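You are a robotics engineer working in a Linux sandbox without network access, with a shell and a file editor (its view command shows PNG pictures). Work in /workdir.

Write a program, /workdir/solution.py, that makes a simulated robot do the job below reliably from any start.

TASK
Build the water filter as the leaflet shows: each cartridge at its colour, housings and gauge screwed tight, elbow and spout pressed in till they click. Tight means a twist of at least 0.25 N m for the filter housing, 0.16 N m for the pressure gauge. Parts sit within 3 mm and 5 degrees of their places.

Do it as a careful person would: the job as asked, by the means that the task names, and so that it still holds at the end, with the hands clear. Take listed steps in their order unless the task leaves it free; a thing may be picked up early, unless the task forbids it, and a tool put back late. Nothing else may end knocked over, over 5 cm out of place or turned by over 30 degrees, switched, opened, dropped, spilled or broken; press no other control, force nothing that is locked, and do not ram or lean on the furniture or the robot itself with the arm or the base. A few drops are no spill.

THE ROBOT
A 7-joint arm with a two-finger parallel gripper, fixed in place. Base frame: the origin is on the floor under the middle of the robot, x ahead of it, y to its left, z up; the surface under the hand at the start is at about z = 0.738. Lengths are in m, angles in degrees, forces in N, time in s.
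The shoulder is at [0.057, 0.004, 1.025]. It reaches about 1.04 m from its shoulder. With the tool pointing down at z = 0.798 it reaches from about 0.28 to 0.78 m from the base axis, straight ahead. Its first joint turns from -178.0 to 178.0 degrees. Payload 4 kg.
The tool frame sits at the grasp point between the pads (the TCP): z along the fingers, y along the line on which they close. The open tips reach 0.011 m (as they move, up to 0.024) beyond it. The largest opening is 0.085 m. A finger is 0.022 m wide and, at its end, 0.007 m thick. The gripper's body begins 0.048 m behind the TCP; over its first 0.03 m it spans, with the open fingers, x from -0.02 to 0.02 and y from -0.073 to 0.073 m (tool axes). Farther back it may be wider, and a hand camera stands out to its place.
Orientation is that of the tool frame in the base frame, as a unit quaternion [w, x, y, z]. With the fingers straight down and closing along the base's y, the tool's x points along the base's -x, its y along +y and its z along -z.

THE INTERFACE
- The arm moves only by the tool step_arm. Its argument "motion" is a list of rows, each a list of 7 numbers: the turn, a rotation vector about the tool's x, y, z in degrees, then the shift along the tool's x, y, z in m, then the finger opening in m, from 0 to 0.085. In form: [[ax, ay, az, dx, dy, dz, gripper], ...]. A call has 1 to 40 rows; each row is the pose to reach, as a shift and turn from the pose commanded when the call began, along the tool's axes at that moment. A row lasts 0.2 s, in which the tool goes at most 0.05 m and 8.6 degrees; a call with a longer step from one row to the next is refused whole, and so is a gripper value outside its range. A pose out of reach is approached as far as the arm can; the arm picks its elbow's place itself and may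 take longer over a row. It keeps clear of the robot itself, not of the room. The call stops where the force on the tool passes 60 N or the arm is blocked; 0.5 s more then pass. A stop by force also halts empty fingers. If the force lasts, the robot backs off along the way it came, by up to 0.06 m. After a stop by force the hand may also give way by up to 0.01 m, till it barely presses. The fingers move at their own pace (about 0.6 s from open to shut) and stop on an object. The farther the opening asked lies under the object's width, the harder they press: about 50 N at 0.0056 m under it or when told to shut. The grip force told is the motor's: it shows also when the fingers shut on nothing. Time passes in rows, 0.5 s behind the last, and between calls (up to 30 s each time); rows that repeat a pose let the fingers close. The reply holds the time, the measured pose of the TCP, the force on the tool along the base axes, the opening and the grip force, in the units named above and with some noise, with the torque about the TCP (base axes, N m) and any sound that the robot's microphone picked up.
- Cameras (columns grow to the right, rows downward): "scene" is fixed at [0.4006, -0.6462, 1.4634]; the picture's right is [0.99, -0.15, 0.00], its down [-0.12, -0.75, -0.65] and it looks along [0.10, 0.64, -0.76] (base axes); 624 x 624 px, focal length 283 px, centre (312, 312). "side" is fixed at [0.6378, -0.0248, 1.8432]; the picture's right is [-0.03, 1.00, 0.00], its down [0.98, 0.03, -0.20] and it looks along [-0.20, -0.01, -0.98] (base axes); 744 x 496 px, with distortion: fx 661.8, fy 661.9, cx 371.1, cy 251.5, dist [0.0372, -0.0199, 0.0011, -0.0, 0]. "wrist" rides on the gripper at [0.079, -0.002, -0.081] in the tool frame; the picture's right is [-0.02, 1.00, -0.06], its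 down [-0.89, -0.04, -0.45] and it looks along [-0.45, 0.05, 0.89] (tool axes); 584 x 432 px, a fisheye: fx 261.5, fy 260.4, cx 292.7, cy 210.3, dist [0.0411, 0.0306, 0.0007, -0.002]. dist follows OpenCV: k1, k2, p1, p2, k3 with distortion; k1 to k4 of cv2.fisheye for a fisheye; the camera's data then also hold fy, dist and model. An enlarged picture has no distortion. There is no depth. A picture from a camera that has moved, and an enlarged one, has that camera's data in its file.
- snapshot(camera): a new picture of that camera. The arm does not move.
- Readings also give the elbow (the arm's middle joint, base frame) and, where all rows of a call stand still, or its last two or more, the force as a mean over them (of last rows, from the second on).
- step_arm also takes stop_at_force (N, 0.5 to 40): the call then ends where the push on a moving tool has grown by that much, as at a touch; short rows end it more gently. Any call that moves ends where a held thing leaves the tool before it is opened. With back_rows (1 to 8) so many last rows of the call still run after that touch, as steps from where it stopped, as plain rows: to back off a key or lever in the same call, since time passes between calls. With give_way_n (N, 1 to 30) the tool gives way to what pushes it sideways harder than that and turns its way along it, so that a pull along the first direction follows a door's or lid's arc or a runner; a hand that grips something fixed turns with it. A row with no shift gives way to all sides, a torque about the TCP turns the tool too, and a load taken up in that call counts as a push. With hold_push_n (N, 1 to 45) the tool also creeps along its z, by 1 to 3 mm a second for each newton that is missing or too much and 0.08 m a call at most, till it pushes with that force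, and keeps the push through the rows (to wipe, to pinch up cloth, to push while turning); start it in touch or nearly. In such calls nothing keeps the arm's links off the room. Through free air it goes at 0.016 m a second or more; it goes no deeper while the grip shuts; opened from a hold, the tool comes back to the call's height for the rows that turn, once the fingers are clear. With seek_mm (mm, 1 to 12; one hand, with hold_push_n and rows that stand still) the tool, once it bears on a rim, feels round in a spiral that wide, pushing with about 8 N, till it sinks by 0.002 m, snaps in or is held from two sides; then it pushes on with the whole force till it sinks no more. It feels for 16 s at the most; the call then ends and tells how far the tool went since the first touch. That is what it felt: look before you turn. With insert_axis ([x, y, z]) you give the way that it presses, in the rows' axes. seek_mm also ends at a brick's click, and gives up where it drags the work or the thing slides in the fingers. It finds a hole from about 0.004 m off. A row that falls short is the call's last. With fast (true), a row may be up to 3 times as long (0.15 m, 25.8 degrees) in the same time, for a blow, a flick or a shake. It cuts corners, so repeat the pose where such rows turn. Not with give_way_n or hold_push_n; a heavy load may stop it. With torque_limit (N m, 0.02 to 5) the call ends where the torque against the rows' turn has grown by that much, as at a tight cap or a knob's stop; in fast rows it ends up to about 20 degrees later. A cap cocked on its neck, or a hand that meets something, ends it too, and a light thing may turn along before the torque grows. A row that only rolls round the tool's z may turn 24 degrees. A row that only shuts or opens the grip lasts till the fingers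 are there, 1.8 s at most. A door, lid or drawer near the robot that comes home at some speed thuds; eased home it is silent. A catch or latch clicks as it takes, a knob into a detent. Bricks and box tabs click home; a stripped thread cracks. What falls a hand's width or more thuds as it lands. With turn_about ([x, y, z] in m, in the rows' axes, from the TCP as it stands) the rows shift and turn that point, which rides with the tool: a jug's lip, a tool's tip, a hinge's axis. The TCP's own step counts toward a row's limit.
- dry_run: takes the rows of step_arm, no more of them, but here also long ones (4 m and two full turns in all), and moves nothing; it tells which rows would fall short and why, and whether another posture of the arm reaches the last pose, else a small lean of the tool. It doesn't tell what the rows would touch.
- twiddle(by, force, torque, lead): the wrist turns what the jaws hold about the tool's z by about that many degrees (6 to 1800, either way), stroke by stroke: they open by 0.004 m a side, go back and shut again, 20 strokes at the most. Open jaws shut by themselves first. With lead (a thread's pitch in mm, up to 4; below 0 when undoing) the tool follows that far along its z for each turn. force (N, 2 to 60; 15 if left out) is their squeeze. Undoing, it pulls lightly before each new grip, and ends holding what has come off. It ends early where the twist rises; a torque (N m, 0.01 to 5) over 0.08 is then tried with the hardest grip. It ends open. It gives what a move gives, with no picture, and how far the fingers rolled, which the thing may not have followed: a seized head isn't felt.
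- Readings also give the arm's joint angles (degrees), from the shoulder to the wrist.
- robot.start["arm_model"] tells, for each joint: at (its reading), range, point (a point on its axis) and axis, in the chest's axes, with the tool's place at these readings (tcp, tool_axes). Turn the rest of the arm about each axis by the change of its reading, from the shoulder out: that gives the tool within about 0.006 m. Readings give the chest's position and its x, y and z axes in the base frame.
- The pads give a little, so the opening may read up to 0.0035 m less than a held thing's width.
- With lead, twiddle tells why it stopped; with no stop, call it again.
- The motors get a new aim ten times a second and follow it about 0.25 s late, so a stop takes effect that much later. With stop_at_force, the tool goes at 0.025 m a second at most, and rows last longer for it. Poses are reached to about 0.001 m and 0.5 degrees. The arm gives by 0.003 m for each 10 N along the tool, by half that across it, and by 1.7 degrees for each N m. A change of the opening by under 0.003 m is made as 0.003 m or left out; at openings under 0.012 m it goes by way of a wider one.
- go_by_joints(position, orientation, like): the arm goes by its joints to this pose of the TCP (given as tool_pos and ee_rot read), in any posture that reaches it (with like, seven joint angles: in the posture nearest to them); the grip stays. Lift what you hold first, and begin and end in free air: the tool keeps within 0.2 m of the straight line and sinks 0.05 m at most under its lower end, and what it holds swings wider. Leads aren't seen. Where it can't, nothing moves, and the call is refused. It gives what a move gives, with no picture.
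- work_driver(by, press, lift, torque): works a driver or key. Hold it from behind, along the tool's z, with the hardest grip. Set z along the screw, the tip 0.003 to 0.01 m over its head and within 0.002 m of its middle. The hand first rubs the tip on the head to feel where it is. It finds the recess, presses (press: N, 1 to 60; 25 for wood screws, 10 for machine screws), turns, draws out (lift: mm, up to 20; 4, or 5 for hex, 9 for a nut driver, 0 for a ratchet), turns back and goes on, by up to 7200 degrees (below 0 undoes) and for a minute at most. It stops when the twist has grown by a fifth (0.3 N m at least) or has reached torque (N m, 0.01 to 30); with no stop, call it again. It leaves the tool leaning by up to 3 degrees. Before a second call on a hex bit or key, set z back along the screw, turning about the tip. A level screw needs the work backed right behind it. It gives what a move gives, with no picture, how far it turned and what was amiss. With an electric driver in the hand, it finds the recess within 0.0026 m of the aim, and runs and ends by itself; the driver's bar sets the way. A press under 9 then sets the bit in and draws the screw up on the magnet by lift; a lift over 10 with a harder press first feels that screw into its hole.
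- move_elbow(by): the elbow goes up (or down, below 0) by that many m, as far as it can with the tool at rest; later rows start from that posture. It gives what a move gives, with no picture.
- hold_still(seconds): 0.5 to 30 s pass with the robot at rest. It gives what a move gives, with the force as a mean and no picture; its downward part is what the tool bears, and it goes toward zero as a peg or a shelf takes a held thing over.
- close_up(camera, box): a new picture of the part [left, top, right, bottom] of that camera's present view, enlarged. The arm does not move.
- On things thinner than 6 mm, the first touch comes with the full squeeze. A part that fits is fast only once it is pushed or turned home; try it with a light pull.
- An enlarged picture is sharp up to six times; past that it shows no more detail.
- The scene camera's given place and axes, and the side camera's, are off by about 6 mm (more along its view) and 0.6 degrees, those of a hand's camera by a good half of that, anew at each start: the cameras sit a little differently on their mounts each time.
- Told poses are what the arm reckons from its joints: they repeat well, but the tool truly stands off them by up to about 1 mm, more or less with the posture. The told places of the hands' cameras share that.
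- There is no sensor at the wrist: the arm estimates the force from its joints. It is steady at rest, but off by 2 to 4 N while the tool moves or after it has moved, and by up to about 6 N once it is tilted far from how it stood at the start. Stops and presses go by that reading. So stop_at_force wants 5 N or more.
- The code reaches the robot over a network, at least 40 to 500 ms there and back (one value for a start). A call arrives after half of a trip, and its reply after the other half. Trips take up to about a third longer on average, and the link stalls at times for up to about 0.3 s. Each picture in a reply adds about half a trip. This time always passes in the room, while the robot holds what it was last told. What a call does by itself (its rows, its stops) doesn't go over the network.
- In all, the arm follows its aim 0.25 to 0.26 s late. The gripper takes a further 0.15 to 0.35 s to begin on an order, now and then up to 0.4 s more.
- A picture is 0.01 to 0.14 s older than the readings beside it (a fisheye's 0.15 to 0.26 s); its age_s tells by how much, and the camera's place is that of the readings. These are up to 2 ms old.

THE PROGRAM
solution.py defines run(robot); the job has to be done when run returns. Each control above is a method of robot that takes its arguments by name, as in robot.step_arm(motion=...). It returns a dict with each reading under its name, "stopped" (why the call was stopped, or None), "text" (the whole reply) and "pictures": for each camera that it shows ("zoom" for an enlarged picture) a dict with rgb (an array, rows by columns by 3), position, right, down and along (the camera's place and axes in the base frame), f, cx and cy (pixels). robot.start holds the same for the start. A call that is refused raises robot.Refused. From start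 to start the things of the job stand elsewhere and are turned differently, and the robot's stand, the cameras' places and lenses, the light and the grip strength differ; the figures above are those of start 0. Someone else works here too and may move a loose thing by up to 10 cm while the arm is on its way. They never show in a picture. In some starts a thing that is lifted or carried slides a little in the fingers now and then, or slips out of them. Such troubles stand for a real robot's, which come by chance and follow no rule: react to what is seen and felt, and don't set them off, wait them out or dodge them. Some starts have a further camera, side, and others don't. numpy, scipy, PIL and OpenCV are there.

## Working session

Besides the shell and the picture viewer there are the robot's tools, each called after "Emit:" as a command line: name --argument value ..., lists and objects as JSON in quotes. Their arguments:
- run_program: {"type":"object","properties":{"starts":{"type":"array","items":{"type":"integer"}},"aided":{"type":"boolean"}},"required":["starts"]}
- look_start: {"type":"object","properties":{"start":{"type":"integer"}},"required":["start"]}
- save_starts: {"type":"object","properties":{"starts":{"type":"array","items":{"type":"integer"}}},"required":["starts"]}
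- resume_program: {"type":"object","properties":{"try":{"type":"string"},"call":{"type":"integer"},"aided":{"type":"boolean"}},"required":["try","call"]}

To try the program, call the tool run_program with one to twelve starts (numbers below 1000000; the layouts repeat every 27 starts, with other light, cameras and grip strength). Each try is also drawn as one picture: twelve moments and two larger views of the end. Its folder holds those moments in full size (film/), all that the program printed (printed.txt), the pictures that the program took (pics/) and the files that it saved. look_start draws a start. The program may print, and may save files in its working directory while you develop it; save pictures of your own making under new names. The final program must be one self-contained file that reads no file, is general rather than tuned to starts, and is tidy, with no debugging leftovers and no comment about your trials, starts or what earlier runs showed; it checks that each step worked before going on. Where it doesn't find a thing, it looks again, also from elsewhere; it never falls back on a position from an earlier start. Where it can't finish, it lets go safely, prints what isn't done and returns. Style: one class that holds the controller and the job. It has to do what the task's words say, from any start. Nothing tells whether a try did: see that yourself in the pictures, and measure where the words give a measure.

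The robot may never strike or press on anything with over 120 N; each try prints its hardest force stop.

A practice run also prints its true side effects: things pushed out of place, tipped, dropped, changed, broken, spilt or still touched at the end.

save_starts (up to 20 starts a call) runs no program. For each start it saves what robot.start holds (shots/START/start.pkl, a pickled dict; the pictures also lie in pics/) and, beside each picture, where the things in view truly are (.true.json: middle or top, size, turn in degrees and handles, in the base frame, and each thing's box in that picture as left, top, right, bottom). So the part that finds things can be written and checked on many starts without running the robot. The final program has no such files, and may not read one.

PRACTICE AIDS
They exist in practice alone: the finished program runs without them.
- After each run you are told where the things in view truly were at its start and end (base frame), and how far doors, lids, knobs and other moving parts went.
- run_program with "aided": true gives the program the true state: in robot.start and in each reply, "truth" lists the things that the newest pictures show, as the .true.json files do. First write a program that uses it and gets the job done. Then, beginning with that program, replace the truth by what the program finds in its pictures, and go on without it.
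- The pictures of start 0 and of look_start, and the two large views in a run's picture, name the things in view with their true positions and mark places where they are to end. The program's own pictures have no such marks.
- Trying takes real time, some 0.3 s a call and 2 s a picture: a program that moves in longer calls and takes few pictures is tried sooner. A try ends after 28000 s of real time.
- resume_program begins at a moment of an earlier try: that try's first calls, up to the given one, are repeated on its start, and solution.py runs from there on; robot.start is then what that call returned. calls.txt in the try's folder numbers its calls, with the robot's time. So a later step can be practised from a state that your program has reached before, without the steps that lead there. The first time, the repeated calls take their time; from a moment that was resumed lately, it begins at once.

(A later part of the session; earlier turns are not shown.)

```bash
cd /workdir && cat src/b_vision.py src/c_plan.py
```

```text
# ---------------------------------------------------------------------------------------------- seeing

def project(view, points):
    local = (np.asarray(points) - view.pose[:3, 3]) @ view.pose[:3, :3]
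    if view.fisheye is None:
        plane = local[..., :2] / np.maximum(local[..., 2:], 0.005)
    else:
        off_axis = np.arctan2(norm(local[..., :2]), local[..., 2]).clip(0, 1.6)[..., None]
        plane = unit(local[..., :2]) * off_axis * np.polyval([*view.fisheye[::-1], 1], off_axis ** 2)
    return plane * view.focal + view.centre


def make_view(picture, tool, gap, mount):
    """A picture of the wrist camera with its corrected pose and a mask of what the gripper leaves free."""
    told = shift(picture["position"])
    told[:3, :3] = np.transpose([picture["right"], picture["down"], picture["along"]])
    rgb = cv2.GaussianBlur(picture["rgb"].astype(np.float32) / 255, (0, 0), 0.8)
    total = rgb.sum(2) + 0.12
    view = Record(pose=told @ mount, focal=np.array([picture["f"], picture.get("fy", picture["f"])]),
                  centre=np.array([picture["cx"], picture["cy"]]) - 0.5,
                  fisheye=picture["dist"] if picture.get("model") == "fisheye" else None,
                  channels={"rgb": rgb, "light": rgb.mean(2), "blue": 2 * (rgb[..., 2] - rgb[..., 0]) / total,
                            "red": 2 * (rgb[..., 0] + rgb[..., 2] - 2 * rgb[..., 1]) / total})
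    rows, columns = np.indices(total.shape)
    free = np.ones(total.shape, np.float32)
    if view.fisheye is not None:
        free[np.hypot(columns - view.centre[0], rows - view.centre[1]) > 1.15 * view.focal[0]] = 0
    for corners in finger_solids(gap):
        cv2.fillConvexPoly(free, cv2.convexHull(project(view, apply(tool, corners)).astype(np.int32)), 0)
    view.free = cv2.erode(free, np.ones((9, 9)), borderValue=0)
    return view


def sample(image, pixels, method=cv2.INTER_LINEAR):
    """The image's values at an array of pixel positions."""
    grid = pixels.astype(np.float32)
    return cv2.remap(image, grid, None, method) if grid.ndim == 3 else cv2.remap(image, grid[None], None, method)[0]


def pixel_size(view, point):
    return norm(point - view.pose[:3, 3]) / view.focal[0]


def walk_outline(corners, flat, spacing):
    """Evenly spaced points on a solid's outline in a projection `flat`, and the outward normals there."""
    first = cv2.convexHull(flat.astype(np.float32), returnPoints=False)[:, 0]
    second = np.roll(first, -1)
    sides = flat[second] - flat[first]
    marks = np.r_[0, np.cumsum(norm(sides) + 1e-9)]
    count = int(np.clip(marks[-1] / spacing, 6, 200))
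    steps = (np.arange(count) + 0.5) * marks[-1] / count
    side = np.searchsorted(marks, steps) - 1
    share = ((steps - marks[side]) / np.diff(marks)[side])[:, None]
    return corners[first[side]] * (1 - share) + corners[second[side]] * share, unit(sides[side, ::-1] * (1, -1))


def outline(thing, flatten, eye, spacing):
    """Points of the thing (own frame) where its outline shows from an eye, their normals and materials."""
    shape, eye = thing.shape, apply(inverse(thing.pose), eye)
    pieces = [(*walk_outline(corners, flatten(apply(thing.pose, corners)), spacing), index)
              for index, corners in enumerate(shape.corners)
              if shape.materials[index] and (np.ptp(corners[:, 2]) or abs(unit(eye - corners[0])[2]) > 0.3)]
    points, normals = (np.vstack([piece[k] for piece in pieces]) for k in (0, 1))
    owner = np.concatenate([np.full(len(piece[0]), piece[2]) for piece in pieces])[:, None]
    materials = np.array(shape.materials, str)
    leaves = pierce(shape, points, eye, -0.5 * MM)
    hides = (leaves > MM) | (np.isfinite(leaves) & (materials[owner] == materials))
    shown = ~(hides & (owner != np.arange(len(materials)))).any(1) | (thing.kind == "ring")
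    return points[shown], normals[shown], materials[owner[shown, 0]]


def is_hidden(points, eye, things):
    hidden = np.zeros(len(points), bool)
    for thing in things:
        if (norm(np.cross(middle_of(thing) - points, unit(eye - points))) < thing.shape.radius).any():
            back = inverse(thing.pose)
            hidden |= (pierce(thing.shape, apply(back, points), apply(back, eye), 0.5 * MM) > 3 * MM).any(1)
    return hidden


def match_edges(view, thing, reach, others):
    """Looks for the picture's edges within `reach` (m) of the thing's outline."""
    eye, size = view.pose[:3, 3], pixel_size(view, middle_of(thing))
    points, normals, materials = outline(thing, lambda world: project(view, world), eye, max(3, 1.5 * MM / size))
    world = apply(thing.pose, points)
    pixels = project(view, world)
    shown = (sample(view.free, pixels) > 0.99) & ~is_hidden(world, eye, others)
    if shown.sum() < 6:
        return None
    points, normals, materials, pixels = points[shown], normals[shown], materials[shown], pixels[shown]
    span = min(max(reach / size, 2), 60)
    offsets = np.arange(-np.ceil(span) - 1, np.ceil(span) + 1.1, 0.5)
    steps = np.zeros((len(points), len(offsets) - 2))
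    for material in set(materials):
        channel, sign = EDGES.get(material, ANY_EDGE)
        mine = materials == material
        lines = pixels[mine, None] + offsets[:, None] * normals[mine, None]
        profile = sample(view.channels[channel], lines, cv2.INTER_CUBIC)
        fall = profile[:, :-2] - profile[:, 2:]
        steps[mine] = (sign * fall if sign else norm(fall)) * sample(view.free, lines)[:, 1:-1]
    before, here, after, offsets = steps[:, :-2], steps[:, 1:-1], steps[:, 2:], offsets[2:-2]
    peaks = np.where((here >= before) & (here >= after), here, 0).clip(0)
    best = (np.arange(len(points)), np.argmax(np.sqrt(peaks) * np.exp(-0.5 * (offsets / span) ** 2), 1))
    bend = np.minimum(before[best] - 2 * here[best] + after[best], -1e-6)
    found = offsets[best[1]] + 0.25 * np.clip((before[best] - after[best]) / bend, -2, 2)
    return Record(view=view, points=points, normals=normals, materials=materials, size=size, span=span, offset=found,
                  target=(pixels * normals).sum(1) + found, strength=peaks[best] ** 2 / (peaks[best] ** 2 + 0.015 ** 2))


def agreement(view_matches):
    """From 0 to 1: how much of the outline lies on clear edges, with every material given its say."""
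    if not view_matches:
        return 0.0
    hits = np.concatenate([m.strength * np.exp(-0.5 * (m.offset / max(0.6, 0.5 * MM / m.size)) ** 2)
                           for m in view_matches])
    materials = np.concatenate([m.materials for m in view_matches])
    groups = [hits[materials == material] for material in set(materials)]
    weights = [np.sqrt(len(group)) for group in groups]
    return float(np.average([group.mean() for group in groups], weights=weights) * len(hits) / (len(hits) + 5))


def fit(views, thing, slack=(10, 10, 3, 10, 10, 20), reaches=(8, 5, 3, 1.5), others=(), axes=np.eye(4),
        calibrate=False):
    """Moves the thing until its outline lies on the edges in all views.

    `slack` is how far it may be off along and about `axes` (mm, degrees), `reaches` how far edges are looked for
    in each round (mm). With `calibrate`, its scale and the camera's seat on the hand are fitted too.
    """
    sigma = np.r_[np.multiply(slack[:3], MM), slack[3:], calibrate * np.array([0.04, 4 * MM, 4 * MM, 9 * MM, .4, .4, .4])]
    basis = np.diag(sigma)[sigma > 0]
    pivot = axes.copy()
    pivot[:3, 3] = middle_of(thing)
    in_pivot = inverse(pivot) @ thing.pose

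    def unpack(state):
        values = state @ basis
        return (pivot @ shift(values[:3]) @ turn(values[3:6], 1) @ in_pivot, thing.scale * (1 + values[6]),
                shift(values[7:10]) @ turn(values[10:], 1))

    def match(state, reach):
        pose, scale, mount = unpack(state)
        moved = make_thing(thing.kind, pose, scale) if calibrate else changed(thing, pose=pose)
        pairs = [(view, match_edges(changed(view, pose=view.pose @ mount), moved, reach * MM, others)) for view in views]
        return changed(moved, mount=mount), [changed(m, view=view, points=m.points / scale) for view, m in pairs if m]

    def misfit(state, matches):
        pose, scale, mount = unpack(state)
        return np.concatenate([(project(changed(m.view, pose=m.view.pose @ mount), apply(pose, m.points * scale))
                                * m.normals).sum(1) - m.target for m in matches])

    state, eye = np.zeros(len(basis)), np.eye(len(basis))
    for reach in reaches:
        matches = match(state, reach)[1]
        if not matches:
            break
        trust = np.concatenate([m.strength / max(1.0, 0.6 * MM / m.size) ** 2 for m in matches])
        spans = np.concatenate([np.full(len(m.points), m.span) for m in matches])
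        errors = misfit(state, matches)
        slopes = np.array([misfit(state + 0.001 * step, matches) - errors for step in eye]).T / 0.001
        change = np.zeros(len(basis))
        for width in (1, 1, 0.6, 0.6, 0.4, 0.4, 0.4, 0.4):
            weights = trust / (1 + ((errors + slopes @ change) / (width * spans)) ** 2) ** 2
            change = -np.linalg.solve(slopes.T @ (slopes * weights[:, None]) + eye, slopes.T @ (weights * errors) + state)
        state = state + change
    fitted, matches = match(state, 1.5)
    return changed(fitted, score=agreement(matches), matches=matches)


def make_map(views, low, high, cell):
    """A piece of the table, seen from above; its layers of edges are made when they are asked for."""
    return Record(views=views, low=np.array(low[:2]), cell=cell, layers={},
                  size=(np.ceil(np.subtract(high, low)[:2] / cell / 4) * 4).astype(int))


def edge_layer(chart, height, channel):
    """The edges on which the views agree at one height, as complex numbers that hold their directions."""
    if (height, channel) not in chart.layers:
        xs, ys = np.meshgrid(*[low + (np.arange(0, size, 4) + 1.5) * chart.cell for low, size in zip(chart.low, chart.size)])
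        points = np.dstack([xs, ys, np.full_like(xs, height)])
        edges, weights = 0, 0.02
        for view in chart.views:
            pixels = cv2.resize(project(view, points).astype(np.float32), None, fx=4, fy=4)
            steep = cv2.resize(unit(view.pose[:3, 3] - points)[..., 2].astype(np.float32), None, fx=4, fy=4)
            weight = cv2.erode(sample(view.free, pixels), np.ones((3, 3))) * steep ** 6
            blur = 0.35 * chart.cell / pixel_size(view, points.mean((0, 1)))
            flat = sample(cv2.GaussianBlur(view.channels[channel], (0, 0), blur), pixels)
            slope = (cv2.Sobel(flat, -1, 1, 0) + 1j * cv2.Sobel(flat, -1, 0, 1)) / 8
            if channel == "rgb":
                slope = (slope ** 2).sum(2)
                edges = edges + weight * slope / (abs(slope) + 0.04 ** 2)
            else:
                edges = edges - weight * slope / np.hypot(abs(slope), 0.05)
            weights = weights + weight
        chart.layers[height, channel] = (edges / weights).astype(np.complex64)
    return chart.layers[height, channel]


def propose(chart, thing, count, others=()):
    """Slides and turns the thing's outline from above over the map; gives it at the places that match best."""
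    middle = middle_of(thing) * (1, 1, 0)
    thing = changed(thing, pose=shift(-middle) @ thing.pose)
    spacing = max(2, thing.shape.radius / chart.cell / 10)
    points, normals, materials = outline(thing, lambda world: world[:, :2] / (50 - world[:, 2:]) * 50 / chart.cell,
                                         50 * Z, spacing)
    points = apply(thing.pose, points)
    spots, normals = points[:, :2] @ (1, 1j) / chart.cell, normals @ (1, 1j)
    border = int(abs(spots).max()) + 2
    keys = [(round(z / chart.cell / 2) * chart.cell * 2, EDGES_FROM_ABOVE.get(material, ANY_EDGE)[0])
            for z, material in zip(points[:, 2], materials)]
    layers = {key: np.pad(edge_layer(chart, *key), border) for key in set(keys)}
    layers = {key: (layer.real.copy(), layer.imag.copy()) for key, layer in layers.items()}
    signs = np.array([EDGES_FROM_ABOVE.get(material, ANY_EDGE)[1] for material in materials])
    shares = np.array([np.sum(materials == material) ** -0.5 for material in materials])
    width, height = chart.size
    best, best_yaw = np.zeros((2, height, width), np.float32)
    is_round = thing.kind in ROUND and abs(thing.pose[2, 2]) > 0.99
    for yaw in np.linspace(0, 360, 1 if is_round else int(2.5 * border), endpoint=False):
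        spin = np.exp(1j * np.radians(yaw))
        wanted = np.where(signs, signs * normals * spin, (normals * spin) ** 2) * shares / shares.sum()
        total = np.zeros((height, width), np.float32)
        for key, spot, direction in zip(keys, np.round(spots * spin) + border * (1 + 1j), wanted):
            window = np.s_[int(spot.imag):int(spot.imag) + height, int(spot.real):int(spot.real) + width]
            cv2.scaleAdd(layers[key][0][window], direction.real, total, total)
            cv2.scaleAdd(layers[key][1][window], direction.imag, total, total)
        best_yaw[total > best] = yaw
        best = np.maximum(best, total)
    rows, columns = np.nonzero((best == cv2.dilate(best, np.ones((5, 5)))) & (best > 0.1))
    peaks = (changed(thing, hint=float(score), pose=shift([*(chart.low + chart.cell * np.array([column, row])), 0])
                     @ turn(Z, best_yaw[row, column]) @ thing.pose)
             for score, row, column in sorted(zip(best[rows, columns], rows, columns), reverse=True))
    return list(islice((peak for peak in peaks if is_possible(peak, others)), count))


def is_possible(thing, others):
    """Whether the thing is within the work area and not inside another one."""
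    offset = (middle_of(thing) - SHOULDER)[:2]
    if thing.kind == "leaflet" and angle(thing.pose[:2, 1], offset) > 70:
        return False
    cores = apply(thing.pose, [corners.mean(0) for corners in thing.shape.corners] + [thing.shape.middle])
    return 0.2 < norm(offset) < 1.05 and not any(
        np.mean(distance_to(other, cores) < 0) > 0.3 or distance_to(thing, middle_of(other)) < 0
        for other in others if other.kind != "ring" or thing.kind == "ring")


def best_views(views, thing, count=4):
    """The views that show the thing most fully and from nearest above."""
    def merit(view):
        free = sample(view.free, project(view, apply(thing.pose, thing.shape.cloud[::5]))).mean()
        return free ** 2 / pixel_size(view, middle_of(thing))
    return sorted(views, key=merit, reverse=True)[:count]


def resting(kind, attitude, floor, scale):
    """The thing as it lies in an attitude on a level surface."""
    lowest = apply(attitude, make_thing(kind, attitude, scale).shape.cloud)[:, 2].min()
    return make_thing(kind, shift((floor - lowest) * Z) @ attitude, scale)


def attitudes(kind):
    """The ways in which a thing can lie on a level surface."""
    upright, lying, inverted = np.eye(4), turn(Y, 90), turn(Y, 180)
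    return {"cartridge": [upright, lying], "housing": [upright, lying @ turn(Z, 45)],
            "gauge": [upright, lying, turn(Y, 56), inverted],
            "elbow": [turn(X, 90 * side) @ turn(Z, 9 * side) for side in (1, -1)],
            "spout": [turn(Y, 92.5 * side) for side in (1, -1)]}.get(kind, [upright])


def settle(views, guesses, others):
    """Fits each guess in the views that show it best; gives the distinct results, the most credible first."""
    fitted = []
    for guess in guesses:
        spins = (0, 45, 90, 135) if guess.kind == "housing" else (0,)
        tilt = 3 if guess.kind in PARTS else 0.3
        chosen = best_views(views, guess)
        fitted += [fit(chosen, changed(guess, pose=guess.pose @ turn(Z, spin)), (5, 5, 2, tilt, tilt, 10), (7, 5, 3, 2),
                       others) for spin in spins]
    distinct = []
    for thing in sorted(fitted, key=lambda thing: -thing.score * np.sqrt(thing.hint)):
        if is_possible(thing, [*others, *distinct]):
            distinct.append(thing)
    return distinct


def colour_at(views, points):
    """How warm and how light the pictures are at these points, measured against each picture as a whole."""
    def in_view(view):
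        pixels = project(view, points)
        blue, light = (np.median(sample(view.channels[channel], pixels)) for channel in ("blue", "light"))
        return 2 * blue, np.log((light + 0.02) / np.median(view.channels["light"][view.free > 0]))
    return np.median([in_view(view) for view in views], axis=0)


def colour_of(views, part):
    return colour_at(views, apply(part.pose, 0.7 * part.shape.skin + 0.3 * part.shape.middle))


# ---------------------------------------------------------------------------------------------- reaching

UPPER_ARM, FOREARM, WRIST_TO_TCP = 0.4208, 0.3144, 0.3097
JOINT_LIMITS = np.array([(-170, 170), (-10, 120), (-170, 170), (14, 140), (-166, 166), (-112, 112), (-166, 166)])
HAND_DOWN = turn(Y, 180)
ROOMY = 0.03

# Grips, in the part's frame and in mm: the hand's lean from the part's axis (degrees), the height of the contact
# on that axis, how far the tips reach past it, the width there, and the hand's bearings about the axis if not any.
GRIPS = {
    "ring": [(0, 2, 1.2, 7, None)],
    "cartridge": [(lean, 85, 9, 37, None) for lean in (0, 15, 30, 45, 60, 75, 90)],
    "housing": [(0, 105, 12, 53.6, None)] + [(lean, 92, 10, 53.6, None) for lean in (20, 35, 45, 60, 75, 90)],
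    "gauge": [(0, 31.5, 5, 40, None)] + [(lean, 31.5, 7, 40, None) for lean in (15, 30, 45, 60, 75, 90)]
    + [(lean, 26, 8, 40, None) for lean in (120, 135, 150)] + [(180, 31.5, 5, 40, None)],
    "elbow": [(lean, 33, 8, 17.5, (-12, 0, 12, 168, 180, 192)) for lean in (0, 15, 30)]
    + [(45, 11, 0, 17.5, None), (60, 14.5, 2.5, 17.5, None), (75, 16.5, 4.5, 17.5, None), (90, 16.5, 6, 17.5, None)],
    "spout": [(0, 124, 11, 9, (-90, 90)), (25, 124, 9, 9, (-90, 90)), (50, 95, 8, 9, None),
              (45, 38, 0, 18, None), (60, 40, 3, 18, None), (90, 42, 6, 18, None)],
}


def tool_pose(joints):
    a, b, c, d, e, f, g = joints
    return (shift(SHOULDER) @ turn(Z, a) @ turn(Y, b) @ turn(Z, -c) @ shift(UPPER_ARM * Z) @ turn(Y, d) @ turn(Z, -e)
            @ shift(FOREARM * Z) @ turn(Y, f) @ turn(Z, 180 - g) @ shift(WRIST_TO_TCP * Z))


def postures(tool):
    """Joint angles, with the elbow up or nearly so, that put the tool at a pose."""
    wrist = apply(tool, -WRIST_TO_TCP * Z) - SHOULDER
    span, along = norm(wrist), unit(wrist)
    if not 0.2 < span < UPPER_ARM + FOREARM:
        return []
    foot = (span ** 2 + UPPER_ARM ** 2 - FOREARM ** 2) / (2 * span)
    rise = np.sqrt(UPPER_ARM ** 2 - foot ** 2) * unit(Z - along * along[2])
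    found = []
    for swivel in (0, -25, 25):
        elbow = foot * along + apply(turn(along, swivel), rise)
        a, b, d = heading(elbow), angle(elbow, Z), angle(elbow, wrist - elbow)
        upper = turn(Z, a) @ turn(Y, b)
        c = heading(upper[:3, :3].T @ (wrist - elbow))
        hand = (upper @ turn(Z, c) @ turn(Y, d))[:3, :3].T @ tool[:3, :3]
        found += [(a, b, -c, d, -heading(side * hand[:, 2]), side * angle(hand[:, 2], Z), heading(side * hand[2]))
                  for side in (1, -1)]
    return [joints for joints in np.array(found) if np.all((JOINT_LIMITS[:, 0] < joints) & (joints < JOINT_LIMITS[:, 1]))]


def strain(joints):
    """How awkward a posture is: elbow swung aside, wrist twisted, joints near their limits."""
    margins = abs(JOINT_LIMITS - joints[:, None]).min(1)
    return abs(joints) @ (0, 0, 0.015, 0, 0.003, 0, 0.002) + np.exp(-margins / 8).sum()


def follow(joints, poses):
    """The postures that carry on from one through nearby poses, as far as there are any."""
    chain = [joints]
    for pose in poses:
        nearest = min(postures(pose), key=lambda other: norm(other - chain[-1]), default=None)
        if nearest is None or abs(nearest - chain[-1]).max() > 45:
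            break
        chain.append(nearest)
    return chain[1:]


def easiest_posture(poses):
    """The posture at the first pose from which the others are reached most easily, and its strain."""
    chains = [[joints, *follow(joints, poses[1:])] for joints in postures(poses[0])]
    return min(((chain[0], max(map(strain, chain))) for chain in chains if len(chain) == len(poses)),
               key=lambda option: option[1], default=(None, np.inf))


def raised(joints, height):
    """A posture like this one with the tool higher up, drawn in where the arm is too short."""
    tool = shift(height * Z) @ tool_pose(joints)
    wrist = apply(tool, -WRIST_TO_TCP * Z) - SHOULDER
    tool = shift(-unit(wrist * (1, 1, 0)) * 1.2 * max(0, norm(wrist) - 0.725)) @ tool
    return min(postures(tool), key=lambda other: norm(other - joints), default=joints) if height else joints


def hops(start, end):
    """Cuts a move by the joints into pieces in which the tool neither dips nor swings wide."""
    track = np.array([tool_pose(joints)[:3, 3] for joints in np.linspace(start, end, 9)])
    dip = track[[0, -1], 2].min() - track[:, 2].min()
    if dip < 0.02 and norm(track - np.linspace(track[0], track[-1], 9)).max() < 0.13:
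        return [end]
    return hops(start, (start + end) / 2) + hops((start + end) / 2, end)


def pad_points(gap):
    """Points on both finger pads, in the tool frame."""
    ys = [side * (gap / 2 / MM + depth) for side in (1, -1) for depth in (0, 7.5)]
    return box((-11, -5.5, 0, 5.5, 11), ys, tip_reach(gap) / MM - np.arange(0, 38, 6)) * MM


def hand_spheres(gap, camera):
    """The hand, its camera and the wrist as rows of x, y, z and radius in the tool frame."""
    half, tip = gap / 2 / MM, tip_reach(gap) / MM
    joint = (half + 26, tip - 50)
    links = [(8, np.linspace((half + 6, tip - 34), joint, 3)), (8, np.linspace(joint, (61, -75), 5)),
             (8, np.linspace((62, -85), (35, -90), 3)), (14, np.linspace((half + 8, tip - 46), (13, -80), 4))]
    fingers = [(front * x, side * y, z, 8) for x, line in links for y, z in line for front in (1, -1) for side in (1, -1)]
    body = [(0, 15, -78, 24), (0, -15, -78, 24), (0, 0, -112, 44), (0, 0, -140, 46), (0, 0, -310, 60),
            *[(0, 0, z, 52) for z in range(-175, -300, -30)], *[(68, y, -147, 24) for y in (-30, 0, 30)],
            (55, 0, -110, 22), (*camera / MM, 30)]
    return np.vstack([np.pad(pad_points(gap), ((0, 0), (0, 1))), np.array(fingers + body) * MM])


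def clearances(spheres, poses, obstacles, table):
    """The least distance of the spheres, at each pose (columns), from the table and each obstacle (rows)."""
    points = np.array([apply(pose, spheres[:, :3]) for pose in poses])
    radii = np.broadcast_to(spheres[:, 3], points.shape[:2])
    rows = [(points[..., 2] - radii - table).min(1)]
    for thing in obstacles:
        room = (abs(apply(inverse(thing.pose), points) - thing.shape.middle) - thing.shape.half).max(-1) - radii
        near = room < ROOMY
        if near.any():
            room[near] = distance_to(thing, points[near]) - radii[near]
        rows.append(room.min(1))
    return np.minimum(rows, ROOMY)


def crowding(spheres, poses, obstacles, table):
    """A cost that grows as the spheres come near things and is infinite where they touch."""
    room = clearances(spheres, poses, obstacles, table).min(1)
    return np.inf if room.min() < 0.3 * MM else 2 * np.exp(-room[1:] / 0.005).sum()


def grips_on(part, table):
    """All ways to take the part, each with the tool's pose in the part's frame."""
    upward = heading(part.pose[2, :3])
    for lean, height, past, width, bearings in GRIPS[part.kind]:
        width *= MM * part.scale
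        contact = shift(np.array([0, 25.5 * (part.kind == "ring"), height]) * MM * part.scale)
        for bearing, roll in product(bearings or upward + np.arange(0, 360, 15), (0, 180)):
            local = turn(Z, bearing) @ contact @ turn(Y, lean) @ HAND_DOWN @ turn(Z, roll)
            local = local @ shift((past * MM - tip_reach(width)) * Z)
            tool = part.pose @ local
            if tool[2, 2] < -0.2 and abs(tool[2, 1]) < 0.2 + 0.3 * (part.kind == "ring"):
                too_deep = max(0, table + 0.8 * MM - apply(tool, pad_points(width))[:, 2].min()) / -tool[2, 2]
                if too_deep < 2.5 * MM:
                    yield Record(local=local @ shift(-too_deep * Z), width=width, lean=lean, roll=roll)


def slant(tool):
    """A cost for the tool's lean from straight down."""
    return (angle(tool[:3, 2], -Z) / 60) ** 2
```

```bash
cd /workdir && sed -n 1,420p src/d_job.py
```

```text
# ---------------------------------------------------------------------------------------------- the job

# Heights of a part's foot over the table, in nominal mm: where it first comes to rest in its seat, and when home.
SEATED = {"ring": (34, 34), "cartridge": (34, 34), "housing": (49.7, 37.2), "gauge": (44.3, 39.7),
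          "elbow": (37.6, 35.5), "spout": (35.1, 33.1)}
STEMS = {"gauge": 13, "elbow": 15.5, "spout": 18}
TWIST = {"housing": 0.5, "gauge": 0.3}
STAND_OFF = 0.045
SEEN = 0.42


class FilterBuilder:
    """Controls the arm and builds the filter. A step that goes wrong raises RuntimeError and is begun anew."""

    def __init__(self, robot):
        self.robot = robot
        self.reading = robot.start
        self.opening = 0.085
        self.mount = np.eye(4)
        self.lens = make_view(robot.start["pictures"]["wrist"], self.tool, self.gap, self.mount)
        self.camera = inverse(self.tool) @ self.lens.pose
        self.table = 0.738
        self.base = None
        self.things = []
        self.held = None
        self.mirages = []
        self.table_area = None
        self.seats = [Record(kind=kind, at=at, part=None, colour=None) for kind in PARTS
                      for at in ([PORTS[kind]] if kind in PORTS else sorted(BOSSES, key=lambda at: abs(at[0])))]

    # ------------------------------------------------------------------ the arm

    @property
    def tool(self):
        pose = shift(self.reading["tool_pos"])
        pose[:3, :3] = Rotation.from_quat(np.roll(self.reading["ee_rot"], -1)).as_matrix()
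        return pose

    @property
    def joints(self):
        return np.array(self.reading["joint angles"])

    @property
    def gap(self):
        return self.reading["finger_gap"]

    def step(self, rows, **options):
        """Runs rows of turn and shift at the present opening; tells whether they were stopped."""
        self.reading = self.robot.step_arm(motion=[[*map(float, row), float(self.opening)] for row in rows], **options)
        self.check_load()
        return self.reading["stopped"] is not None

    def check_load(self):
        if self.held and self.gap < 0.4 * self.held.width:
            kind, self.held = self.held.kind, None
            raise RuntimeError(f"the {kind} slipped out of the fingers")

    def pause(self):
        self.reading = self.robot.hold_still(seconds=0.5)
        self.check_load()

    def set_fingers(self, opening):
        self.opening = min(opening, 0.085)
        self.step([np.zeros(6)])

    def way_to(self, target):
        step = inverse(self.tool) @ target
        return np.r_[rotation_vector(step), step[:3, 3]]

    def move(self, target, pace=0.02):
        """Goes straight to a pose."""
        way = self.way_to(target)
        count = int(max(norm(way[:3]) / 8, norm(way[3:]) / pace)) + 1
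        if self.step(np.linspace(0, way, count + 1)[1:]):
            raise RuntimeError(f"a move was stopped: {self.reading['stopped']}")

    def align(self, target):
        """Goes straight to a pose and corrects what is left over."""
        for _ in range(3):
            way = self.way_to(target)
            if norm(way[:3]) > 0.3 or norm(way[3:]) > 0.3 * MM:
                self.move(target)

    def feel(self, target):
        """Goes straight to a pose, the last bit slowly; tells whether a touch stopped it."""
        way = self.way_to(target)
        length = norm(way[3:])
        left = np.r_[np.arange(0, 6 * MM, MM), np.arange(6 * MM, 0.17, 5 * MM)]
        return self.step(np.outer(1 - left[left < length][::-1] / length, way), stop_at_force=8)

    def swing(self, joints, retries=2):
        """Goes to a posture by the joints, in halves where that is refused."""
        pose = tool_pose(joints)
        orientation = np.roll(Rotation.from_matrix(pose[:3, :3]).as_quat(), 1)
        try:
            self.reading = self.robot.go_by_joints(position=pose[:3, 3].tolist(), orientation=orientation.tolist(),
                                                   like=joints.tolist())
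        except self.robot.Refused:
            if not retries:
                raise
            self.swing((self.joints + joints) / 2, retries - 1)
            self.swing(joints, retries - 1)
        self.check_load()
        if self.reading["stopped"]:
            raise RuntimeError(f"a move was stopped: {self.reading['stopped']}")

    def obstacles(self, but=None):
        return [thing for thing in (self.base, *self.things) if thing and thing is not but]

    def hand(self, gap):
        return hand_spheres(gap, self.camera[:3, 3])

    def loaded_hand(self):
        load = [np.pad(apply(self.held.pose, self.held.shape.skin), ((0, 0), (0, 1)))] if self.held else []
        return np.vstack([self.hand(self.gap), *load])

    def travel(self, goal):
        """Goes to a posture over the lowest path that keeps hand and load clear of everything."""
        spheres, start = self.loaded_hand(), self.joints
        ends = [tool_pose(start), tool_pose(goal)]
        end_room = clearances(spheres, ends, self.obstacles(), self.table).min(0) - 2 * MM

        @lru_cache(maxsize=None)
        def is_clear(first, last):
            count = int(max(abs(np.subtract(last, first)) * (3, 3, 2, 2, 1.5, 1.5, 0.5)) / 4) + 2
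            poses = [tool_pose(joints) for joints in np.linspace(first, last, count)]
            needed = [min(0.025, *(room + 0.1 * norm(pose[:3, 3] - end[:3, 3]) for room, end in zip(end_room, ends)))
                      for pose in poses]
            return np.all(clearances(spheres, poses, self.obstacles(), self.table).min(0) >= needed)

        for lift, drop in sorted(product((0, 0.05, 0.1, 0.16, 0.23, 0.32), repeat=2), key=sum):
            path = [tuple(joints) for joints in (start, raised(start, lift), raised(goal, drop), goal)]
            legs = [leg for leg in zip(path, path[1:]) if leg[0] != leg[1]]
            if all(is_clear(*leg) for leg in legs):
                for leg in legs:
                    for joints in hops(*np.array(leg)):
                        self.swing(joints)
                return
        raise RuntimeError("there is no clear path")

    # ------------------------------------------------------------------ looking

    def picture(self, points=None):
        """A view from where the hand is: all of it, or enlarged round some points."""
        self.pause()
        if points is None:
            reply = self.robot.snapshot(camera="wrist")
        else:
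            lens = changed(self.lens, pose=self.tool @ self.camera @ self.mount)
            size, scale = np.array(lens.free.shape[::-1]), pixel_size(lens, points.mean(0))
            pixels = project(lens, points).clip(0, size)
            half = np.clip(max(np.ptp(pixels, axis=0).max() / 2 + 0.02 / scale, 0.055 / scale), 48, 190)
            centre = np.clip((pixels.min(0) + pixels.max(0)) / 2, half, size - half)
            reply = self.robot.close_up(camera="wrist", box=np.r_[centre - half, centre + half].astype(int).tolist())
        return make_view(next(iter(reply["pictures"].values())), self.tool, self.gap, self.mount)

    def viewpoint(self, target, bearing, lean, distance, roll=0):
        """The tool's pose that looks at a point past the fingers; the bearing counts from straight outward."""
        sight = turn(Z, heading(target - SHOULDER)) @ turn(turn(Z, bearing)[:3, 1], -lean) @ turn(Z, 180 + roll) @ HAND_DOWN
        return shift(target) @ sight @ shift(-distance * Z) @ turn(Y, 10) @ shift(-self.camera[:3, 3])

    def look_round(self, thing, count=2):
        """Enlarged views of a thing from clearly different sides, where least hides it."""
        target, others, views = middle_of(thing), self.obstacles(but=thing), []
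        points = apply(thing.pose, thing.shape.skin)
        options = []
        for bearing, lean, distance in product(range(0, 360, 45), (18, 35, 48), (0.26, 0.36)):
            tool = self.viewpoint(target, bearing, lean, distance)
            joints, cost = easiest_posture([tool])
            if cost < np.inf and clearances(self.loaded_hand(), [tool], [thing, *others], self.table).min() >= ROOMY:
                eye = apply(tool, self.camera[:3, 3])
                cost += 4 * np.mean(is_hidden(points[::7], eye, others)) + 5 * distance + lean / 60
                options.append((cost, joints, eye))
        for _ in range(count):
            if options:
                _, joints, eye = min(options, key=lambda option: option[0] + abs(option[1] - self.joints).max() / 150)
                self.travel(joints)
                views.append(self.picture(points))
                options = [option for option in options if angle(option[2] - target, eye - target) > 32]
        return views

    def sweep(self, radius, lean, bearings):
        """Wide views from high over the table, along an arc round the shoulder."""
        views = []
        for bearing in bearings:
            tool = (shift((*SHOULDER[:2], self.table + 0.45)) @ turn(Z, bearing) @ shift(radius * X) @ turn(Y, -lean)
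                    @ turn(X, 180) @ shift(-self.camera[:3, 3]))
            joints, cost = easiest_posture([tool])
            if cost < np.inf:
                self.travel(joints)
                views.append(self.picture())
        return views

    def find_base(self, offset):
        """Finds the base, looking from further places if need be; gives the views."""
        views = []
        for radius, bearings in ((0.55, (40, 5, -30)), (0.66, (-20, 20, 60)), (0.42, (60, 20, -20))):
            views += self.sweep(radius, 15, np.add(bearings, offset))
            chart = make_map(views, (0.1, -0.6), (1.0, 0.8), 0.006)
            models = [self.base] if self.base else [make_thing("base", shift(self.table * Z), scale)
                                                    for scale in (0.92, 0.95, 0.98, 1.01, 1.04, 1.07)]
            fits = [fit(views, guess, (10, 10, 8, 0.3, 0.3, 5), (12, 8, 6, 4, 3, 2), calibrate=not self.base)
                    for model in models for guess in propose(chart, model, 2)]
            best = max(fits, key=lambda base: base.score, default=None)
            if best and best.score > 0.5:
                self.base = best
                return views
        raise RuntimeError("the base isn't in sight")

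    def calibrate(self, views):
        """Measures the kit's scale, the table's height and the camera's seat on the empty base."""
        self.base = fit(views, self.base, (10, 10, 10, 0.1, 0.1, 3), (12, 8, 6, 4, 2, 1.5, 1), calibrate=True)
        self.table = self.base.pose[2, 3]
        self.mount = self.mount @ self.base.mount
        for view in views:
            view.pose = view.pose @ self.base.mount

    def study_base(self, wide_views):
        """Calibrates on close views of the base and reads the colour of each cartridge's place."""
        views = []
        for stand in ((0, 28, 0.42, 0), (70, 30, 0.3, -20), (0, 5, 0.28, -100), (0, 12, 0.36, 150), (-70, 30, 0.3, 30)):
            tool = self.viewpoint(middle_of(self.base), *stand)
            joints, cost = easiest_posture([tool])
            if cost < np.inf and clearances(self.hand(self.gap), [tool], self.obstacles(), self.table).min() >= ROOMY:
                self.travel(joints)
                views.append(self.picture(apply(self.base.pose, self.base.shape.cloud)))
        self.calibrate(views + wide_views)
        for seat in self.open_seats("cartridge"):
            label = box((-10, 0, 10), (-2, 2), (0,)) + LABELS[BOSSES.index(seat.at)]
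            seat.colour = colour_at(views, apply(self.base.pose, label * MM * self.base.scale))

    def survey(self, attempt):
        """Looks over the whole table, from other places at each attempt, and finds all that is on it."""
        self.set_fingers(0.085)
        offset = (0, 8, -8, 4, -4)[attempt % 5]
        views = self.find_base(offset)
        bearing = heading(middle_of(self.base) - SHOULDER) + offset
        views += self.sweep(0.70, 22, bearing + np.array([-45, -25, -5, 15, 35]))
        views += self.sweep(0.42, 15, bearing + np.array([40, 10, -20, -50]))
        if self.table_area is None:
            self.calibrate(views)
            self.take_stock(views, ("leaflet",))
            self.study_base(views)
        self.take_stock(views, ("leaflet", "block", "housing", "cartridge", "ring", "elbow", "spout", "gauge"))
        if self.table_area is None:
            corners = np.vstack([apply(thing.pose, thing.shape.cloud) for thing in self.obstacles()])
            self.table_area = cv2.convexHull(corners[:, :2].astype(np.float32))

    def take_stock(self, views, kinds):
        """Finds, of each kind, as many things as aren't mounted yet."""
        charts = {cell: make_map(views, (0.05, -0.7), (1.15, 0.95), cell) for cell in (0.003, 0.006)}
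        self.things = self.things_of("rest")
        for kind in kinds:
            count = len(self.open_seats(kind)) if kind in PARTS else 1
            if count:
                chart = charts[0.006 if kind == "leaflet" else 0.003]
                guesses = self.guesses(kind, chart, 8, self.obstacles())
                for guess, (mirage_kind, place) in product(guesses, self.mirages):
                    guess.hint *= 0.5 if mirage_kind == kind and norm(middle_of(guess) - place) < 0.02 else 1
                self.things += settle(views, guesses, self.obstacles())[:count]
            if kind == "ring":
                self.note_rest()
        for cartridge in self.things_of("cartridge"):
            cartridge.colour = colour_of(best_views(views, cartridge, 3), cartridge)

    def note_rest(self):
        """The seal rest lies under the row of rings."""
        spots = np.array([middle_of(ring) for ring in self.things_of("ring") if ring.pose[2, 3] > self.table + 0.01])
        if len(spots) == PARTS["ring"] and not self.things_of("rest"):
            along = np.linalg.svd(spots - spots.mean(0))[2][0]
            pose = shift((*spots.mean(0)[:2], self.table)) @ turn(Z, heading(along))
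            self.things.append(make_thing("rest", pose, self.base.scale))

    def things_of(self, kind):
        return [thing for thing in self.things if thing.kind == kind]

    def open_seats(self, kind):
        return [seat for seat in self.seats if seat.kind == kind and seat.part is None]

    def spot_on(self, holder, at, height):
        """The upright pose at nominal coordinates on the base or the block."""
        return holder.pose @ shift(np.array([*at, height]) * MM * holder.scale)

    def guesses(self, kind, chart, count, others):
        """Where a thing of this kind may be: on the table, on top of something, or in a hole or its seat."""
        scale = self.base.scale
        found = [guess for attitude in attitudes(kind)
                 for guess in propose(chart, resting(kind, attitude, self.table, scale), count, others)]
        if kind == "ring":
            found += propose(chart, resting(kind, np.eye(4), self.table + REST_TOP * MM * scale, scale), count)
        holes = [self.spot_on(block, at, BLOCK_TOP - STEMS[kind])
                 for block in self.things_of("block") for at in BLOCK_HOLES if kind in STEMS]
        if kind == next(seat.kind for seat in self.seats if seat.part is None):
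            holes += [self.spot_on(self.base, seat.at, z) for seat in self.open_seats(kind) for z in set(SEATED[kind])]
            for holder, attitude in product([self.base, *self.things_of("block")], attitudes(kind)):
                top = self.table + (PLATE_TOP if holder is self.base else BLOCK_TOP) * MM * scale
                found += [guess for guess in propose(chart, resting(kind, attitude, top, scale), 2 * count, others)
                          if distance_to(holder, (*middle_of(guess)[:2], top - 0.01)) < 0.01]
        low, high = chart.low, chart.low + chart.size * chart.cell
        return found + [make_thing(kind, hole @ turn(Z, yaw) @ turn(X, 3 * (kind == "spout")), scale)
                        for hole in holes if np.all((low < hole[:2, 3]) & (hole[:2, 3] < high))
                        for yaw in range(0, 360, 360 if kind in ROUND else 15)]

    def examine(self, part):
        """Measures a loose part anew from two sides."""
        views, others, middle = self.look_round(part), self.obstacles(but=part), middle_of(part)
        guesses = [part]
        if views:
            guesses += self.guesses(part.kind, make_map(views, middle - 0.11, middle + 0.11, 0.002), 3, others)
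        found = settle(views, [guess for guess in guesses if norm(middle_of(guess) - middle) < 0.035], others)
        if found:
            part.pose, part.score = found[0].pose, found[0].score
        if not found or not self.refit(views, part, (3, 3, 2, 3, 3, 5)):
            self.mirages.append((part.kind, middle))
            raise RuntimeError(f"the {part.kind} isn't where it was seen")
        part.colour = colour_of(views, part)

    def refit(self, views, thing, slack, reaches=(5, 3, 2, 1.5)):
        """Corrects a thing's pose by the views, if they show it near there."""
        others = self.obstacles(but=thing) + ([self.load()] if self.held else [])
        fitted = fit(views, thing, slack, reaches, others)
        if fitted.score > SEEN:
            thing.pose = fitted.pose
        return fitted.score > SEEN

    def glance(self, part, slack):
        """Checks and corrects a part's pose by one view from where the hand is."""
        return self.refit([self.picture(apply(part.pose, part.shape.skin))], part, slack)

    def load(self):
        """The held part, posed in the room."""
        return changed(self.held, pose=self.tool @ self.held.pose)

    def measure_load(self):
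        """Sees how the held part sits between the fingers."""
        load = self.load()
        views = [self.picture(apply(load.pose, load.shape.skin))]
        best = fit(views, load, (1, 0.5, 1, 0.5, 2, 2), (3, 2, 1.5, 1), axes=self.tool)
        if best.score < 0.65:
            for slide, swivel in product((0 * Z, 5 * MM * Z, -5 * MM * Z @ self.tool[:3, :3]), (0, -12, 12, -30, 30)):
                pads = self.tool @ shift(0.012 * Z)
                guess = changed(load, pose=pads @ shift(slide) @ turn(Y, swivel) @ inverse(pads) @ load.pose)
                slid = fit(views, guess, (4, 0.5, 4, 1, 10, 5), (7, 5, 3, 2, 1.5, 1), axes=self.tool)
                best = changed(slid, score=slid.score - 0.05) if slid.score - 0.05 > best.score else best
        if best.score > 0.3:
            self.held.pose = inverse(self.tool) @ best.pose

    # ------------------------------------------------------------------ choosing grips and places

    def free_spots(self):
        """A few places on the table with much room round them."""
        spots = np.array([(x, y, self.table + 0.015) for x in np.arange(0.2, 0.8, 0.02) for y in np.arange(-0.6, 0.8, 0.02)
                          if cv2.pointPolygonTest(self.table_area, (x, y), True) > 0.04])
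        room = np.min([distance_to(thing, spots) for thing in self.obstacles()], axis=0)
        merit = np.minimum(room, 0.13) - 0.3 * abs(norm((spots - SHOULDER)[:, :2]) - 0.58)
        chosen = []
        for index in np.argsort(-merit):
            if all(norm(spots[index] - other) > 0.12 for other, _ in chosen) and len(chosen) < 3:
                chosen.append((spots[index], room[index]))
        return chosen

    def seat_berth(self, seat):
        """A berth says where a part is put down, how high a rim stands there, and from how high it is lowered."""
        rim = self.spot_on(self.base, seat.at, PORT_TOP)[2, 3]
        above = SEATED["cartridge"][0] + 115 if seat.kind == "housing" else PORT_TOP + 28
        return Record(pose=self.spot_on(self.base, seat.at, SEATED[seat.kind][0]), rim=rim, cost=0, seat=seat,
                      hover=self.spot_on(self.base, seat.at, above)[2, 3])

    def side_berths(self, part):
        """Places where a part can wait for a better grip."""
        berths = []
        for block, at in product(self.things_of("block"), BLOCK_HOLES if part.kind in STEMS else ()):
            mouth = self.spot_on(block, at, BLOCK_TOP)[:3, 3]
            if all(distance_to(other, mouth + 0.015 * Z) > 0.03 for other in self.obstacles(but=block)):
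                berths.append(Record(pose=self.spot_on(block, at, BLOCK_TOP - STEMS[part.kind]), rim=mouth[2],
                                     hover=mouth[2] + 0.028, cost=5, seat=None))
        for (spot, room), attitude in product(self.free_spots(), attitudes(part.kind)):
            upright = attitude[2, 2] > 0.9
            if room > part.shape.radius + 0.005 and attitude[2, 2] > -0.9 and not (upright and part.kind in STEMS):
                for yaw in (0,) if upright else (-40, 0, 40):
                    inward = turn(Z, heading(SHOULDER - spot) + yaw - heading(attitude[:, 2]))
                    lying = resting(part.kind, inward @ attitude, self.table, part.scale)
                    pose = shift((spot - middle_of(lying)) * (1, 1, 0)) @ lying.pose
                    berths.append(Record(pose=pose, rim=self.table, hover=pose[2, 3] + 0.03, seat=None,
                                         cost=8 - 3 * attitude[2, 2]))
        return berths

    def tool_at(self, berth, local, width, bearing):
        """The tool's poses over a berth and in it, where the part sinks until it or the fingers come to rest."""
        tool = berth.pose @ turn(Z, bearing - heading(local[:, 1])) @ local
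        short = max(0, berth.rim + 1.2 * MM - apply(tool, pad_points(width))[:, 2].min())
        return shift((berth.hover - berth.pose[2, 3]) * Z) @ tool, shift(short * Z) @ tool

    def plan_put(self, part, local, width, berths):
        """The cheapest way to put down a part on which the tool has the pose `local`."""
        options, best = [], Record(cost=np.inf)
        for berth, bearing in product(berths, range(0, 360, 15)):
            over, tool = self.tool_at(berth, local, width, bearing)
            spin = abs(wrap(bearing - heading(local[:, 1]))) * (part.kind not in ROUND)
            allowed = 10 if berth.pose[2, 2] < 0.9 else 90 if part.kind == "spout" else 180
            if tool[2, 2] < 0.1 and abs(tool[2, 1]) < 0.2 and spin <= allowed:
                options.append(Record(cost=berth.cost + slant(tool) + spin / 150, berth=berth, bearing=bearing,
                                      poses=[over, (over + tool) / 2, tool, tool @ shift(-STAND_OFF * Z)]))
        spheres = self.hand(width + 0.01)
        for option in sorted(options, key=lambda option: option.cost):
            if option.cost < best.cost:
                option.joints, effort = easiest_posture(option.poses)
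                option.cost += effort
            if option.cost < best.cost:
                option.cost += crowding(spheres, option.poses, self.obstacles(but=part), self.table)
            if option.cost < best.cost:
                best = option
        return best

    def plan_take(self, part, grip):
        """Adds to a grip the tool's pose, the opening, the posture to come from and the cost."""
        grip.tool = part.pose @ grip.local
        way_in = [grip.tool @ shift(-back * Z) for back in (STAND_OFF, 0.025, 0.012, 0)]
```

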